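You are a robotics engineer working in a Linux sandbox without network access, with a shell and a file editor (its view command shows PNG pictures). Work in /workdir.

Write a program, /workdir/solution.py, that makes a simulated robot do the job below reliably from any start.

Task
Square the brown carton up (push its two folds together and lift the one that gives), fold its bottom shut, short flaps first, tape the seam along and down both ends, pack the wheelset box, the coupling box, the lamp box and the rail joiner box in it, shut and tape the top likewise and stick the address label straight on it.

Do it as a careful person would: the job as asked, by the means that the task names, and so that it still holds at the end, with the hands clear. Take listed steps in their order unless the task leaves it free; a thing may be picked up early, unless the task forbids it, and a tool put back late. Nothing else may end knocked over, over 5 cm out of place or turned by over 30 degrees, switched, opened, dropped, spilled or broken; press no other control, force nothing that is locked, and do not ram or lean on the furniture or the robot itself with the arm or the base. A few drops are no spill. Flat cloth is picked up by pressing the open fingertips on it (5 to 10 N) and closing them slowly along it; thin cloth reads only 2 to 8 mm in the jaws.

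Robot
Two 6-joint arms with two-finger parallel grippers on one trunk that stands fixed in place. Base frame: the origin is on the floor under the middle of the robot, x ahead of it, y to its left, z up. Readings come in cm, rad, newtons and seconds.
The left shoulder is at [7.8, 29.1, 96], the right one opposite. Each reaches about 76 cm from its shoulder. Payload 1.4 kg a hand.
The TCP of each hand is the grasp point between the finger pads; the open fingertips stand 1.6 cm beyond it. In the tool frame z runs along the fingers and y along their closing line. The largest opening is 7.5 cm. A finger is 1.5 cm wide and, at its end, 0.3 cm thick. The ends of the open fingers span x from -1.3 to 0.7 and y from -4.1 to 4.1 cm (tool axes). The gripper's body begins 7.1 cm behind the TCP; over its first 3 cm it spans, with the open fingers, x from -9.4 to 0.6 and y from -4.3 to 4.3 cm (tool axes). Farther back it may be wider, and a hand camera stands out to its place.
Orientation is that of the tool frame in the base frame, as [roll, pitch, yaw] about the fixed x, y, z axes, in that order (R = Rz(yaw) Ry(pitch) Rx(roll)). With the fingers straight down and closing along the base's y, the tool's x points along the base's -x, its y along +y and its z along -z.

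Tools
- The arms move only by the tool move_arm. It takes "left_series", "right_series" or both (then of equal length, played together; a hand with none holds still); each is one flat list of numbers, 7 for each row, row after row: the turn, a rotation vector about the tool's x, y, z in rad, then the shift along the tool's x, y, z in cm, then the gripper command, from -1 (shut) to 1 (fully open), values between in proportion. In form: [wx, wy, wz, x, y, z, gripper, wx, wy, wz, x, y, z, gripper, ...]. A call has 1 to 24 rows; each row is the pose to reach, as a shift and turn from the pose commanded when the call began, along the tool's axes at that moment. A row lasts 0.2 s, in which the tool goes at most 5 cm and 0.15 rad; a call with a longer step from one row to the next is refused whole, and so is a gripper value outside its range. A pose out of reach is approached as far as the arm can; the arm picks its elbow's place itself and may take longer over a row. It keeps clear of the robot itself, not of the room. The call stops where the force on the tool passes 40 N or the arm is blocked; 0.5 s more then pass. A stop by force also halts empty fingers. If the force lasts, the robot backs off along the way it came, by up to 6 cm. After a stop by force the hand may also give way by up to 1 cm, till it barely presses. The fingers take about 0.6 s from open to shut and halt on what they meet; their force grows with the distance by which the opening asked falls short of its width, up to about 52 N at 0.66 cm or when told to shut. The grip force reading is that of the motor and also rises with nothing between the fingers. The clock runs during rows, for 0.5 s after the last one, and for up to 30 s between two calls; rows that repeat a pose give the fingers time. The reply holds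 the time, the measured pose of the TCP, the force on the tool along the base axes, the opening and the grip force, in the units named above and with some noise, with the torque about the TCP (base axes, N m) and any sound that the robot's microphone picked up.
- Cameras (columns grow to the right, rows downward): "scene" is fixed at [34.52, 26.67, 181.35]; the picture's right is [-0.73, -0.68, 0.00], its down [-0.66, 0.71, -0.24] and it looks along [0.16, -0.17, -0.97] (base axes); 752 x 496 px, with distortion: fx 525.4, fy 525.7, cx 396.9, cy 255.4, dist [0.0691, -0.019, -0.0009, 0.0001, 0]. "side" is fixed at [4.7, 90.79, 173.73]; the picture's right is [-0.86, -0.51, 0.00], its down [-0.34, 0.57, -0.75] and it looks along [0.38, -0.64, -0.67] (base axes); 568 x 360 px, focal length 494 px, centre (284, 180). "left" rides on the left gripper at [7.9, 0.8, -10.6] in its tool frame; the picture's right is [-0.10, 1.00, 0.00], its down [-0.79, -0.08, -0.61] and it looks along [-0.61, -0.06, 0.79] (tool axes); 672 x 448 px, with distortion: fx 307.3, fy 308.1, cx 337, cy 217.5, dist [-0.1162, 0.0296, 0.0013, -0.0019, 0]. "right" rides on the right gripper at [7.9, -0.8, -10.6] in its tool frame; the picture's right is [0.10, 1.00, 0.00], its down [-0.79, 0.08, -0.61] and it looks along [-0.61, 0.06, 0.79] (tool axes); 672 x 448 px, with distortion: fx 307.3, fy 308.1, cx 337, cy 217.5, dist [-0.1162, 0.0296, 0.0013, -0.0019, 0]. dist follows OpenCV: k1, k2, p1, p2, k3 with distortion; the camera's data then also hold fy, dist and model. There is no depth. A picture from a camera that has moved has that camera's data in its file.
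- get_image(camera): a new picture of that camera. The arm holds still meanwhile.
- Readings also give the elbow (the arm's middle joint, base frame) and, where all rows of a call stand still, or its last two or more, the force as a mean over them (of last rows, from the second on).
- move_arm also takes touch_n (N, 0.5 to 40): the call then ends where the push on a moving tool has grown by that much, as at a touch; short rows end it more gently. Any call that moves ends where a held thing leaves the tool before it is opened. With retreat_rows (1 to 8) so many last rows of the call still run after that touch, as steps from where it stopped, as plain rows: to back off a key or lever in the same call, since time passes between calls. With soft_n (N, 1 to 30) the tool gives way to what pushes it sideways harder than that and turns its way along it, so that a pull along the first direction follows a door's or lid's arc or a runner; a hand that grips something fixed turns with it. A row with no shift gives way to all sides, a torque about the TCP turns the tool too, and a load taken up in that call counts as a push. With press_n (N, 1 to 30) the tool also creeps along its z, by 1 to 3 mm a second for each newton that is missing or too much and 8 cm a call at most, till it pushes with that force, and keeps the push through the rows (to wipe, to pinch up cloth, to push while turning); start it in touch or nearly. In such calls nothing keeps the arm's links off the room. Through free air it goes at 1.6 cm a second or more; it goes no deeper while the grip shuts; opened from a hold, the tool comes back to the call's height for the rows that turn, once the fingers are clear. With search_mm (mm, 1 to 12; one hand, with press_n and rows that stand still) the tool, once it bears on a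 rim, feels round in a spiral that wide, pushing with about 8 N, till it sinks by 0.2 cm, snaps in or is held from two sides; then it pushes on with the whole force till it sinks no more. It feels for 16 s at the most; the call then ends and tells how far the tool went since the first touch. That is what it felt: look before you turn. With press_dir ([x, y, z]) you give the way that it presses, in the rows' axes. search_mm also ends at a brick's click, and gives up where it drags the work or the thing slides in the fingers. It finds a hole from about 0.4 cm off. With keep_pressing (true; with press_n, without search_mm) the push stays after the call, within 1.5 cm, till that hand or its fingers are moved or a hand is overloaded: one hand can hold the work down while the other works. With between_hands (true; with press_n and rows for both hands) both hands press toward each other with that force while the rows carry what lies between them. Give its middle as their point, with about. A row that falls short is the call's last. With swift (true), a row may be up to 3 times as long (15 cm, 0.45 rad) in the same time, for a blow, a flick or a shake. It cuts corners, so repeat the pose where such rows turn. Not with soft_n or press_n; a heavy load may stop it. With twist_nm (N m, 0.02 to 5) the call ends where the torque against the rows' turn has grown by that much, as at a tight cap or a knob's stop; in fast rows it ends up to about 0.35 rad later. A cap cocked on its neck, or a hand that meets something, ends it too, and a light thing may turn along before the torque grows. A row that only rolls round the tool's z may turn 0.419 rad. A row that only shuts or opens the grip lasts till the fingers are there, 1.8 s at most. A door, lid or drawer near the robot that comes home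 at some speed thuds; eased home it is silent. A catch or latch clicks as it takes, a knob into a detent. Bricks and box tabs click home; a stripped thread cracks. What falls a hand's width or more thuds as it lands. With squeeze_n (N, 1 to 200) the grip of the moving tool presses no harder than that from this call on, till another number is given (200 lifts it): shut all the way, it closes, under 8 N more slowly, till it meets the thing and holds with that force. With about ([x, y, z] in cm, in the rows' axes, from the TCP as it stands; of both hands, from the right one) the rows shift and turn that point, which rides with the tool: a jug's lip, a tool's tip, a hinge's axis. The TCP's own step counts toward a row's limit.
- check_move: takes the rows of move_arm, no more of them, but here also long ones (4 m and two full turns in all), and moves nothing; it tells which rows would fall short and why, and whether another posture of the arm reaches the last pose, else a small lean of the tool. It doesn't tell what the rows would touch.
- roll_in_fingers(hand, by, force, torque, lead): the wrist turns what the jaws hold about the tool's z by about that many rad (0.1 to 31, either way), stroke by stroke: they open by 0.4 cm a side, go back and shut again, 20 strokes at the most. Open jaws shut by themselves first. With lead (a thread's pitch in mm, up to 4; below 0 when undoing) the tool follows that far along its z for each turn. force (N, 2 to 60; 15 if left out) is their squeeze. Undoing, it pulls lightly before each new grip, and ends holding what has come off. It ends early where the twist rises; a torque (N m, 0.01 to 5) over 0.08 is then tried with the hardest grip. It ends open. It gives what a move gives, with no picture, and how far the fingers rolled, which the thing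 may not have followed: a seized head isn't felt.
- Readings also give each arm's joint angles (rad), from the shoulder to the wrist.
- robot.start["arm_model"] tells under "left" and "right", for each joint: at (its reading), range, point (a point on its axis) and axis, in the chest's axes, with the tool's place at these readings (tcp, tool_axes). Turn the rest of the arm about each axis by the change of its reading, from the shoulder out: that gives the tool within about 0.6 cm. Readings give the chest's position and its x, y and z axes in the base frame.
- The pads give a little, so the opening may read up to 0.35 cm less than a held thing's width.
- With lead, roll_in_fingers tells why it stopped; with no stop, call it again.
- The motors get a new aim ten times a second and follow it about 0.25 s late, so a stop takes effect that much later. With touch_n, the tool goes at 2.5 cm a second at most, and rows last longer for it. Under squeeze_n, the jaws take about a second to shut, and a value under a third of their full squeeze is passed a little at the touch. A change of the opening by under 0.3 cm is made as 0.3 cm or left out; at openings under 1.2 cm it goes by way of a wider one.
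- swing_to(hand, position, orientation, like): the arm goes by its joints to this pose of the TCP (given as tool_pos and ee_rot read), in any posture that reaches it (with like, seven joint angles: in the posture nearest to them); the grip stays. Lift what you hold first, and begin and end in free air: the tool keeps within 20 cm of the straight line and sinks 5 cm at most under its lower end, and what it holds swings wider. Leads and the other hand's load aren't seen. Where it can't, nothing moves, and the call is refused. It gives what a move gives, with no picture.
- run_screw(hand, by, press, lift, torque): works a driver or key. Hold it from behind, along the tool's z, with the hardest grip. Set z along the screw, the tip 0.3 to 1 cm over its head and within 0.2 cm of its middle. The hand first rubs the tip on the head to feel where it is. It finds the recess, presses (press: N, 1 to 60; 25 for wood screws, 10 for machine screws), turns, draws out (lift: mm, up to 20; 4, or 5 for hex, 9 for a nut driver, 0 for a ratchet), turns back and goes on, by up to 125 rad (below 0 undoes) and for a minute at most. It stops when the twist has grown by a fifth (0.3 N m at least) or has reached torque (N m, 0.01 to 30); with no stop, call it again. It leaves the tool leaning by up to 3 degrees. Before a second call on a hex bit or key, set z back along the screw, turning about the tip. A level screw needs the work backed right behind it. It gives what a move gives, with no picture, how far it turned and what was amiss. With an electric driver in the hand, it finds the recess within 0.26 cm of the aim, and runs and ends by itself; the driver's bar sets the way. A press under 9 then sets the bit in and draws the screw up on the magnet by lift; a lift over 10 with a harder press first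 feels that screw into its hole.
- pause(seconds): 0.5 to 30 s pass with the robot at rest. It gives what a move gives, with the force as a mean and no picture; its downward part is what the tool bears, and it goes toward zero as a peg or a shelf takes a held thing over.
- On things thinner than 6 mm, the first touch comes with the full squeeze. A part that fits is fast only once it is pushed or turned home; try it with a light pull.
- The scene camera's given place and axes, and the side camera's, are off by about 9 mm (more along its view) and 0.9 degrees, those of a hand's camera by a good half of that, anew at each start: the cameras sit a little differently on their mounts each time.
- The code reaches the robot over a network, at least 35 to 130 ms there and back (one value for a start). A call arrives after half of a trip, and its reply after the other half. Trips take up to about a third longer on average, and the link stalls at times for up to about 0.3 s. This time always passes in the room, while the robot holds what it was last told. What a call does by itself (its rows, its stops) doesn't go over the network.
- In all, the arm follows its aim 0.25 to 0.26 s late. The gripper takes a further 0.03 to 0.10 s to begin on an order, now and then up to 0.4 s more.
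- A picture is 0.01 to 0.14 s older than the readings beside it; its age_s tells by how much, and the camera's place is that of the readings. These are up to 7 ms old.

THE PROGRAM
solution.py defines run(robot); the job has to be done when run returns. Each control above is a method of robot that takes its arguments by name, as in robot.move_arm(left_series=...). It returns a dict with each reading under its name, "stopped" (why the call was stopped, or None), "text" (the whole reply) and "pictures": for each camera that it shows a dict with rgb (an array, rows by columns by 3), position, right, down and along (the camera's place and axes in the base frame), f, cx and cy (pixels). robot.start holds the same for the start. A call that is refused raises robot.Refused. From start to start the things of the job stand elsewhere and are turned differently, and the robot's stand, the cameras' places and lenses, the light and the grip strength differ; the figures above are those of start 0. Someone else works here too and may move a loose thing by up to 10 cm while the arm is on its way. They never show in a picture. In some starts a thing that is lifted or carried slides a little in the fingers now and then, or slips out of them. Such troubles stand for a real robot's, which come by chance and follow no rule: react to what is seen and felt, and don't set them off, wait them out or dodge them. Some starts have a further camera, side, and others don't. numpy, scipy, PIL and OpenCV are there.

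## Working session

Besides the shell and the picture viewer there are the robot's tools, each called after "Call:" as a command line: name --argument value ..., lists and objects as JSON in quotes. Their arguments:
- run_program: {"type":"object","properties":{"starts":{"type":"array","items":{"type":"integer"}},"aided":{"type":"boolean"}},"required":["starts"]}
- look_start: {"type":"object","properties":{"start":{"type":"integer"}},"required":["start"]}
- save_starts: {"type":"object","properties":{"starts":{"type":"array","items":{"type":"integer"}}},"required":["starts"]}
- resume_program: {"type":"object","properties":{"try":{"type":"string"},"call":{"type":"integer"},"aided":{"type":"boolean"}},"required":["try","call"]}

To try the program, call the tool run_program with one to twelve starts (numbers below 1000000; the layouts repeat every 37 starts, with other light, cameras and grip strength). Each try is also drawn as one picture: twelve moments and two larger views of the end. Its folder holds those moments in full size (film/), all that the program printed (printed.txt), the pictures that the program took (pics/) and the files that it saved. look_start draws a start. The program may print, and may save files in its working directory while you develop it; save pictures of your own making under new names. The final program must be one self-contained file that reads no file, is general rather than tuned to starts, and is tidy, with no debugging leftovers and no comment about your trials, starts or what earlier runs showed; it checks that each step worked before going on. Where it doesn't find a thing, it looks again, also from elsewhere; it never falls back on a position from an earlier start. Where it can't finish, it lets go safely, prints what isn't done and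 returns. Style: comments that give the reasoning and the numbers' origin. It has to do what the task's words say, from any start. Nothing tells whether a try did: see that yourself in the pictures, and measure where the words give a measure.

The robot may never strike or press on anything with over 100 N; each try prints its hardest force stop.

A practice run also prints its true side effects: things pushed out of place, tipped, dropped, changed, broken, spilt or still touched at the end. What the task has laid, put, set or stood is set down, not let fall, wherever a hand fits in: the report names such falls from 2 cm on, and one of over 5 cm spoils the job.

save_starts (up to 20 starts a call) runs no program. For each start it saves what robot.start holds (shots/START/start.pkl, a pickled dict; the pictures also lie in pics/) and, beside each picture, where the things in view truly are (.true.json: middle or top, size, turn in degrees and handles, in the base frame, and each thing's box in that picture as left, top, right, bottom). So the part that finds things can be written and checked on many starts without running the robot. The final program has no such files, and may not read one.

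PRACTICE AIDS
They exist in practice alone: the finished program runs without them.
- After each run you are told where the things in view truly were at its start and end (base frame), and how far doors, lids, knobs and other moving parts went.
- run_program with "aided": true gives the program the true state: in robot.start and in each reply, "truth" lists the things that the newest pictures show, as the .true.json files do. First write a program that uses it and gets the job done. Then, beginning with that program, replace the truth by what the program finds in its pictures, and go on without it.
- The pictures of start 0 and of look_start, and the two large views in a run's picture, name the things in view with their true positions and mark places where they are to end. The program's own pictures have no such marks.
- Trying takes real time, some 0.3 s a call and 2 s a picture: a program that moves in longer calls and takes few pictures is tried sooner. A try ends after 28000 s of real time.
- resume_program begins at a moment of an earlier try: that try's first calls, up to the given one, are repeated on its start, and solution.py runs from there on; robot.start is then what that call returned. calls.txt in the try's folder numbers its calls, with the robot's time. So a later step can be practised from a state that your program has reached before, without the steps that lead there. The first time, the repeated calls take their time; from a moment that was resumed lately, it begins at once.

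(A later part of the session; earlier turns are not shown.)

View /workdir/v/m.png

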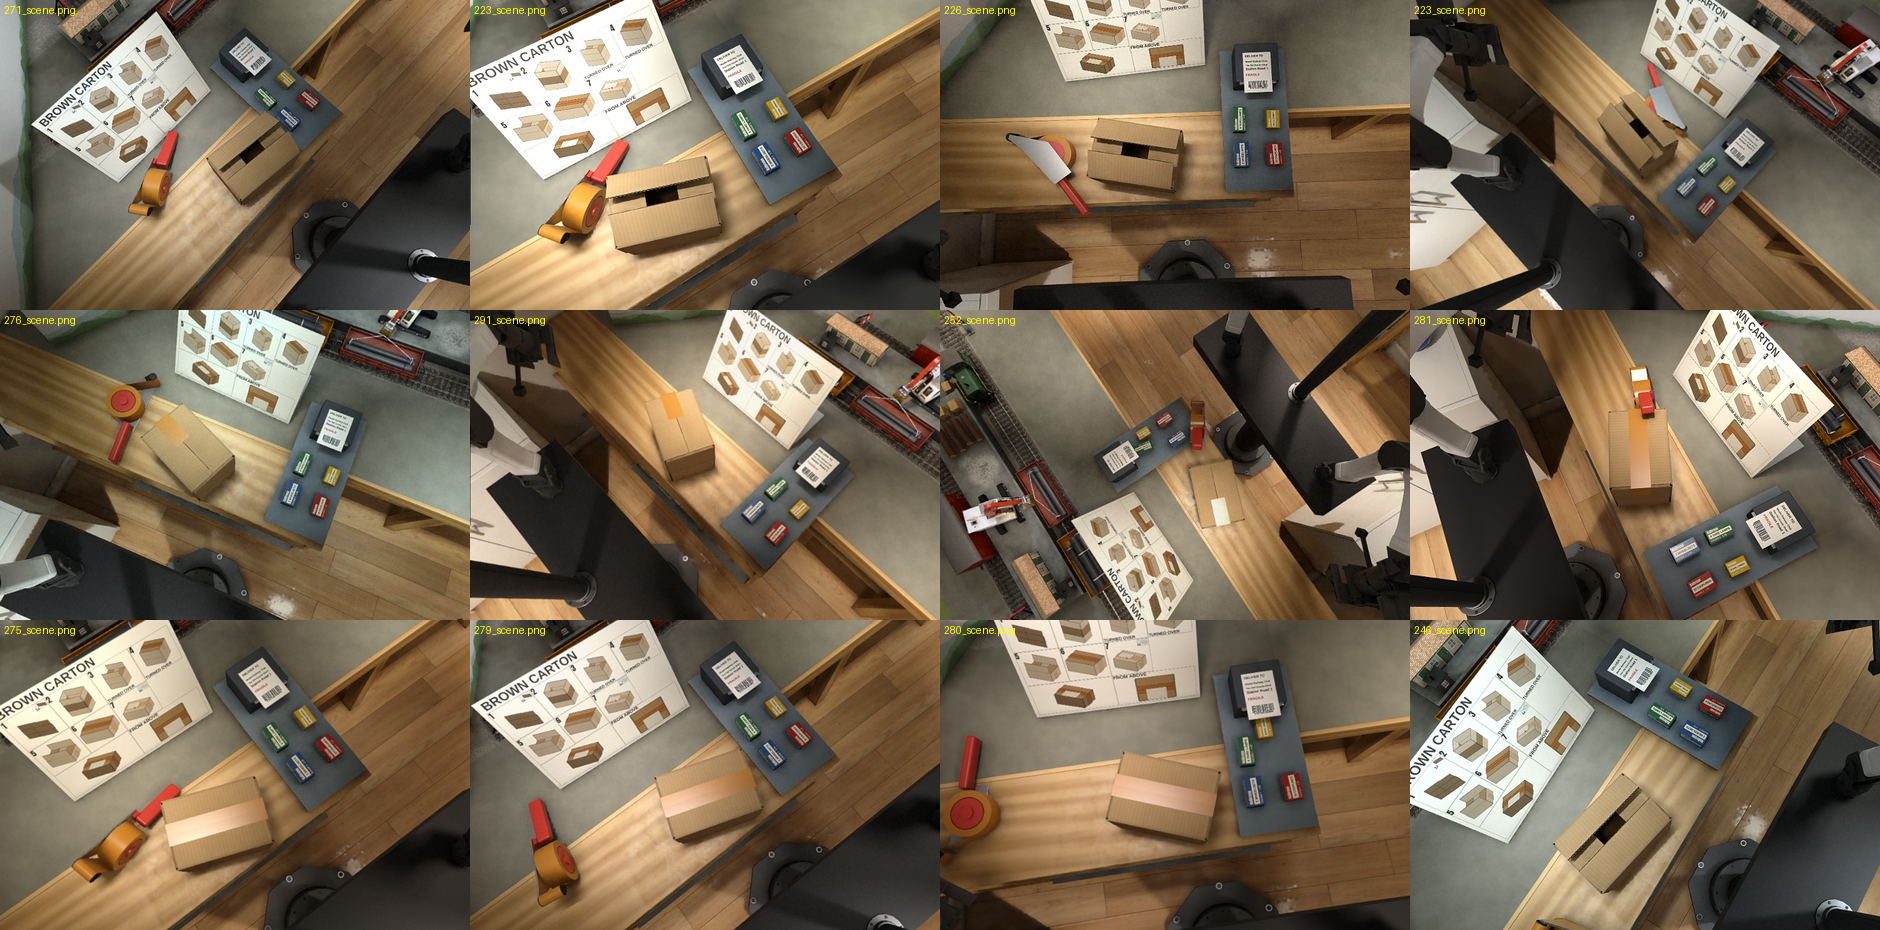

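```bash
cd /workdir && wc -l src/*.py && cat src/a_base.py
```

```text
   144 src/a_base.py
   173 src/b_arm.py
   270 src/c_rig.py
   416 src/d_vision.py
   121 src/e_calib.py
  1080 src/f_job.py
  2204 total
"""Makes up the brown carton, packs the four boxes in it, tapes it and labels it.

Lengths are in cm, forces in N and angles in degrees unless they are joint angles (rad).
"""
import copy
import re
from collections import Counter, namedtuple
from functools import partial
from itertools import permutations, product

import cv2
import numpy as np
from scipy.spatial.transform import Rotation

X, Y, Z = np.eye(3)
LEVEL = np.eye(3)

# ---------------------------------------------------------------------------------------
# The things of the job, as measured on the bench
# ---------------------------------------------------------------------------------------

BENCH = 80.0                  # height of the bench top

# The carton's own axes: x across it, y along the seam, z toward the open end.
HALF_X, HALF_Y = 7.25, 10.5   # half the inside; the walls' creases lie on their inner faces
CARD = 0.35                   # thickness of the card
MID_X, MID_Y = HALF_X + CARD / 2, HALF_Y + CARD / 2   # the flaps hinge in the card's middle
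END = HALF_Y + CARD           # from the middle to the outside of an end wall
LONG_HINGE = 4.6              # from the middle of the walls to the long flaps' creases
SHORT_HINGE = 4.25            # the short flaps' creases lie one card lower
FLAP = 7.25                   # from crease to free edge
SHUT = LONG_HINGE + CARD / 2  # from the middle to the outside of a shut end
OPEN = LONG_HINGE + FLAP      # from the middle to the edges of an open end
TAPE = 4.8                    # width of the tape

BOXES = {                     # in the order of packing: colour, then length, width, height
    "wheelset box": ("blue", (7.0, 4.0, 3.4)),
    "coupling box": ("red", (6.2, 4.2, 2.4)),
    "lamp box": ("green", (7.2, 3.6, 2.8)),
    "rail joiner box": ("yellow", (5.2, 3.6, 2.6)),
}
BOARD = (42.0, 19.0, 1.4)     # carries the boxes and the label feeder
LABEL = (11.4, 7.6)
LABEL_Z = 88.9                # it lies on top of its feeder...
OVERHANG = 2.4                # ...and one end stands out by this much


class Snag(Exception):
    """A step did not go as it should."""


# ---------------------------------------------------------------------------------------
# Small geometry
# ---------------------------------------------------------------------------------------

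def vec(*values):
    return np.array(values, float)


def turn(rotvec):
    return Rotation.from_rotvec(rotvec).as_matrix()


def rotvec(R):
    return Rotation.from_matrix(R).as_rotvec()


def rx(angle):
    return turn(X * np.radians(angle))


def ry(angle):
    return turn(Y * np.radians(angle))


def rz(angle):
    return turn(Z * np.radians(angle))


def sin(angle):
    return np.sin(np.radians(angle))


def cos(angle):
    return np.cos(np.radians(angle))


def length(v):
    return np.linalg.norm(v, axis=-1)


def bearing(v):
    return np.degrees(np.arctan2(v[1], v[0]))


def fold_angle(angle, period=360):
    """The same direction, within half a period of zero."""
    return (angle + period / 2) % period - period / 2


def blend(R0, R1, share):
    return R0 @ turn(rotvec(R0.T @ R1) * np.clip(share, 0, 1))


def aim(azimuth, tilt, roll=0):
    """Fingers tilted from straight down toward an azimuth. Unrolled, the camera is below."""
    return rz(azimuth) @ ry(-tilt) @ rz(roll) @ np.diag([-1.0, 1.0, -1.0])


class Place(namedtuple("Place", "p yaw")):
    """Where a thing stands and how it is turned about the vertical."""

    @property
    def R(self):
        return rz(self.yaw)

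    def at(self, x, y, z):
        return self.p + self.R @ vec(x, y, z)

    def local(self, point):
        return (point - self.p) @ self.R

    def differs(self, other, distance, angle):
        return length(self.p - other.p) > distance or abs(self.yaw - other.yaw) > angle


Block = namedtuple("Block", "p R half")   # a cuboid: middle, axes, half its size


def block(place, middle, size):
    return Block(place.at(*middle), place.R, vec(*size) / 2)


def in_blocks(points, blocks):
    """The points in the axes of each block, as (..., block, 3), and the blocks' half sizes."""
    middles, axes, halves = (np.array(part) for part in zip(*blocks))
    return np.einsum("...bi,bij->...bj", points[..., None, :] - middles, axes), halves


def distances(points, blocks):
    """From each point to each block; below zero inside."""
    local, halves = in_blocks(points, blocks)
    beyond = np.abs(local) - halves
    return length(np.maximum(beyond, 0)) + np.minimum(beyond.max(-1), 0)
```

```bash
cd /workdir && cat src/c_rig.py
```

```text
# ---------------------------------------------------------------------------------------
# Moving the hands
# ---------------------------------------------------------------------------------------

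WIDE = 7.5          # the largest opening
NOTHING = vec(0, 0, 0)

# A waypoint: where the hand's working point is to be, the tool's axes, the force that the
# point is to exert there, and the opening (None leaves it as it is).
Goal = namedtuple("Goal", "p R push gap", defaults=(NOTHING, None))


class Hand:
    def __init__(self, name, side):
        self.name, self.side = name, side
        self.arm = Arm(side)      # as it truly is, once it has been calibrated
        self.nominal = Arm(side)  # as the robot takes it to be
        self.gap = WIDE           # the opening last asked for
        self.point = NOTHING      # the working point, in the tool's axes from the fingertips
        self.source = None        # where it took a box from
        self.take(None, (), None)

    def take(self, name, cargo, refuge, weight=(NOTHING, NOTHING)):
        """Cargo is the thing as balls; the refuge a goal where it is out of the way."""
        self.holds, self.cargo, self.refuge, self.weight = name, cargo, refuge, weight

    def let_go(self):
        self.take(None, (), None)
        self.work_with(NOTHING)

    def read(self, reply):
        R = Rotation.from_euler("xyz", reply[self.name + "_ee_rot"]).as_matrix()
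        self.reading = vec(*reply[self.name + "_tool_pos"]) + TIP * R[:, 2], R
        self.joints = self.nominal.inverse(*self.reading)[0]
        self.tip, self.R = self.arm.forward(self.joints)[:2]
        self.width = reply[self.name + "_gripper_width"]

    def correct(self, errors):
        self.arm = Arm(self.side, errors)
        self.tip, self.R = self.arm.forward(self.joints)[:2]
        self.goal = Goal(self.p, self.R)

    @property
    def p(self):
        """Where the working point is, by the readings."""
        return self.tip + self.R @ self.point

    def restart(self):
        """The robot takes the measured pose as its new command after a stop."""
        self.command = self.reading
        self.goal = Goal(self.p, self.R)

    def recover_command(self):
        """A hand that was bearing on something springs away after a stop, so its reading
        was not its command. In free air the two agree, but for some millimetres."""
        p, R = self.command_for(Goal(self.p, self.R))
        if length(p - self.command[0]) > 0.6 or length(rotvec(R.T @ self.command[1])) > 0.035:
            self.command, self.goal = (p, R), Goal(self.p, self.R)

    def joints_for(self, goal):
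        return self.arm.inverse(goal.p - goal.R @ self.point, goal.R)

    def work_with(self, point):
        self.goal = self.goal._replace(p=self.goal.p + self.goal.R @ (point - self.point))
        self.point = point

    def command_for(self, goal):
        joints, room = self.joints_for(goal)
        if room < -0.15:
            raise Snag(f"the {self.name} hand can't reach {goal.p.round()}")
        return self.nominal.forward(self.arm.brace(joints, [self.weight, (self.point, -goal.push)]))[:2]

    def bulk(self, joints, gap=None):
        return self.arm.bulk(joints, self.gap if gap is None else gap, self.cargo)

    def covers(self):
        """Blocks that stand for this arm where it may hide something from a camera."""
        links = self.arm.forward(self.joints)[2]
        upper = np.linspace(self.arm.turret, links[0], 5)
        parts = [((-4.4, 0, -11), (5.5, 5.5, 3)), ((-4.4, 0, -18), (3.6, 3.6, 4)),
                 ((5.5, 0, -13.2), (5.2, 2, 2))]
        for y in (-self.width / 2 - 0.5, self.width / 2 + 0.5):
            parts += [((-1.5, y, -1.5), (2.5, 0.7, 1.7)), ((-3.5, y, -5.5), (4.5, 1.5, 2.5))]
        return ([Block(self.tip + self.R @ middle, self.R, vec(*half)) for middle, half in parts]
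                + [Block(p, LEVEL, vec(3.8, 3.8, 3.8)) for p in (*links, *upper)])


class Rig:
    """The two arms, and what they have to keep clear of."""

    def __init__(self, robot):
        self.robot = robot
        self.left, self.right = self.hands = Hand("left", 1), Hand("right", -1)
        self.obstacles = {}
        self.heard = Counter()
        self.read(robot.start)
        for hand in self.hands:
            hand.restart()

    def read(self, reply):
        for hand in self.hands:
            hand.read(reply)
        for sounds in re.findall(r"heard: (.*)", reply["text"]):
            self.heard.update(re.findall(r"\w+", sounds))

    def other(self, hand):
        return self.right if hand is self.left else self.left

    def blocks(self, without=()):
        return [b for name, group in self.obstacles.items() if name not in without for b in group]

    def pause(self, seconds):
        self.read(self.robot.pause(seconds=seconds))

    def send(self, goals, **options):
        """Plays one row for each goal."""
        rows = {hand: [] for hand in goals}
        last = {hand: hand.command for hand in goals}
        for step in zip(*goals.values()):
            ahead = {hand: hand.command_for(goal) for hand, goal in zip(goals, step)}
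            # Bracing can lengthen a row beyond the 5 cm and 0.15 rad allowed.
            parts = max(int(max(length(ahead[h][0] - last[h][0]) / 4.6,
                                length(rotvec(last[h][1].T @ ahead[h][1])) / 0.145)) + 1 for h in goals)
            for hand, goal in zip(goals, step):
                (p0, R0), (p1, R1) = last[hand], ahead[hand]
                rows[hand] += [(p0 + (p1 - p0) * share, blend(R0, R1, share), goal)
                               for share in np.arange(1, parts + 1) / parts]
            last = ahead
        for first in range(0, len(next(iter(rows.values()))), 24):
            series = {}
            for hand in goals:
                p0, R0 = hand.command
                series[hand.name + "_series"] = [
                    float(number) for p, R, goal in rows[hand][first:first + 24]
                    for number in (*rotvec(R0.T @ R), *((p - TIP * R[:, 2] - p0) @ R0 + TIP * Z),
                                   np.clip(2 * goal.gap / WIDE - 1, -1, 1))]
            reply = self.robot.move_arm(**series, **options)
            self.read(reply)
            for hand in goals:
                p, R, hand.goal = rows[hand][first:first + 24][-1]
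                hand.command, hand.gap = (p, R), hand.goal.gap
            if reply["stopped"]:
                for hand in self.hands:
                    hand.restart()
                raise Snag("a move was stopped: " + reply["stopped"][:60])
            short = [hand for hand in goals if re.search(
                rf"^{hand.name}.*(out of reach|would meet)", reply["text"], re.MULTILINE)]
            for hand in short:
                hand.restart()
            if short:
                raise Snag(f"the {short[0].name} hand fell short of its pose")

    def move(self, paths, step=1.5, **options):
        """Takes the hands together through their goals, along straight lines of step cm a row."""
        goals = {hand: [hand.goal._replace(gap=hand.gap)] for hand in paths}
        for targets in zip(*paths.values()):
            starts = [goals[hand][-1] for hand in paths]
            # The force changes by 3 N a row at the most, so that it doesn't come as a blow.
            count = max(int(max(length(b.p - a.p) / step, length(b.push - a.push) / 3,
                                length(rotvec(a.R.T @ b.R)) / min(0.08 * step, 0.13))) + 1
                        for a, b in zip(starts, targets))
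            for hand, a, b in zip(paths, starts, targets):
                gap = a.gap if b.gap is None else b.gap
                goals[hand] += [Goal(a.p + (b.p - a.p) * share, blend(a.R, b.R, share),
                                     a.push + (b.push - a.push) * share, a.gap + (gap - a.gap) * share)
                                for share in np.arange(1, count + 1) / count]
        self.send({hand: rows[1:] for hand, rows in goals.items()}, **options)

    def go(self, hand, *goals, **options):
        self.move({hand: goals}, **options)

    def shift(self, hand, *offsets, **options):
        """Moves the hand by these offsets from its last goal, and lets its push go."""
        p, R = hand.goal[:2]
        self.go(hand, *[Goal(p + offset, R) for offset in offsets], **options)

    def grip(self, hand, gap, **options):
        self.send({hand: [hand.goal._replace(gap=gap)] * 3}, **options)

    def settle(self, hand, goal, within=0.1):
        """Goes to a goal in free air and takes out what the joints' friction leaves over."""
        self.go(hand, goal, step=1)
        for _ in range(2):
            if length(goal.p - hand.p) > within:
                self.go(hand, goal._replace(p=hand.goal.p + 0.8 * (goal.p - hand.p)))

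    def feel(self, goals, before=1.0, beyond=2.0, stride=0.4):
        """Edges the hands along their pushes till they meet something near their goals, and
        leaves them bearing on it. Gives how much farther off it was, averaged over the hands.

        The force reading is swamped by friction, but a hand that stops following is plain.
        """
        ways = {hand: goal.push / length(goal.push) for hand, goal in goals.items()}

        def at(depth):
            return {hand: [goal._replace(p=goal.p + ways[hand] * depth, push=NOTHING)]
                    for hand, goal in goals.items()}

        def reached():
            return np.mean([(hand.p - goal.p) @ ways[hand] for hand, goal in goals.items()])

        # The run-up turns the joints' friction the way it will act from here on.
        self.move({hand: far + at(-before)[hand] for hand, far in at(-before - 1).items()}, step=0.8)
        last = reached()
        lag = np.clip(-before - last, 0, 0.4)
        for depth in np.arange(stride - before, beyond, stride):
            self.move(at(depth))
            if reached() - last < 0.45 * stride:
                offset = reached() + lag
                self.move({hand: [goal._replace(p=goal.p + ways[hand] * offset)]
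                           for hand, goal in goals.items()})
                return offset
            last = reached()
        raise Snag("nothing was felt where it should be")

    def travel(self, goals):
        """Takes the hands to their goals, one after the other, clear of everything known."""
        # 2.5 cm cover the arm's errors and cut corners with ease, 1.2 cm will just do.
        for margin, order in product((2.5, 1.2), permutations(goals)):
            routes = self.routes({hand: goals[hand] for hand in order}, margin)
            if routes:
                for hand, rows in routes.items():
                    self.send({hand: rows})
                return
        raise Snag("there is no free way for the " + " and ".join(h.name for h in goals) + " hand")

    def routes(self, goals, margin):
        postures = {hand: hand.joints for hand in self.hands}
        routes = {}
        for hand, goal in goals.items():
            gap = hand.gap if goal.gap is None else goal.gap
            end, room = hand.joints_for(goal)
            if room < -0.04:
                raise Snag(f"the {hand.name} hand can't reach {goal.p.round()}")
            other = self.other(hand).bulk(postures[self.other(hand)])
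            # The robot itself stops an arm that comes within 1 cm of the other one.
            route = air_between(hand.arm.bulk(end, gap), other) > 1 and find_route(
                postures[hand], end, partial(hand.bulk, gap=max(gap, hand.width)), self.blocks(), other, margin)
            if not route:
                return None
            postures[hand] = end
            # Rows as long as a row may be, evenly spaced along the route.
            joints = np.vstack([np.linspace(a, b, 40) for a, b in zip(route, route[1:])])
            tips, axes, _ = hand.arm.forward(joints)
            turns = length(rotvec(np.swapaxes(axes[:-1], 1, 2) @ axes[1:]))
            way = np.cumsum([0, *np.maximum(length(np.diff(tips, axis=0)) / 4, turns / 0.13) + 1e-9])
            marks = np.linspace(0, way[-1], int(way[-1]) + 2)[1:]
            tips, axes, _ = hand.arm.forward(np.column_stack([np.interp(marks, way, q) for q in joints.T]))
            routes[hand] = [Goal(tip + R @ hand.point, R, NOTHING, gap) for tip, R in zip(tips, axes)]
        return routes

    def ease(self, hand, goals, without=()):
        """1 if the arm has 8 degrees of room in its joints and 1.5 cm of air at all these
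        goals; less as it gets tight, below 0 where it doesn't work."""
        joints, room = hand.joints_for(Goal(np.array([g.p for g in goals]), np.array([g.R for g in goals])))
        middles, radii = hand.bulk(joints, goals[0].gap)
        air = (distances(middles, self.blocks(("bench", *without))) - radii[:, None]).min()
        return min(np.degrees(room.min()) / 8, air / 1.5, 1)

    def choose(self, hand, styles, goals_of, without=()):
        """The first style of doing something that is easy for the arm, or else the easiest."""
        best = None, -np.inf
        for style in styles:
            ease = self.ease(hand, goals_of(style), without)
            if ease == 1:
                return style
            best = max(best, (style, ease), key=lambda pair: pair[1])
        return best[0]
```

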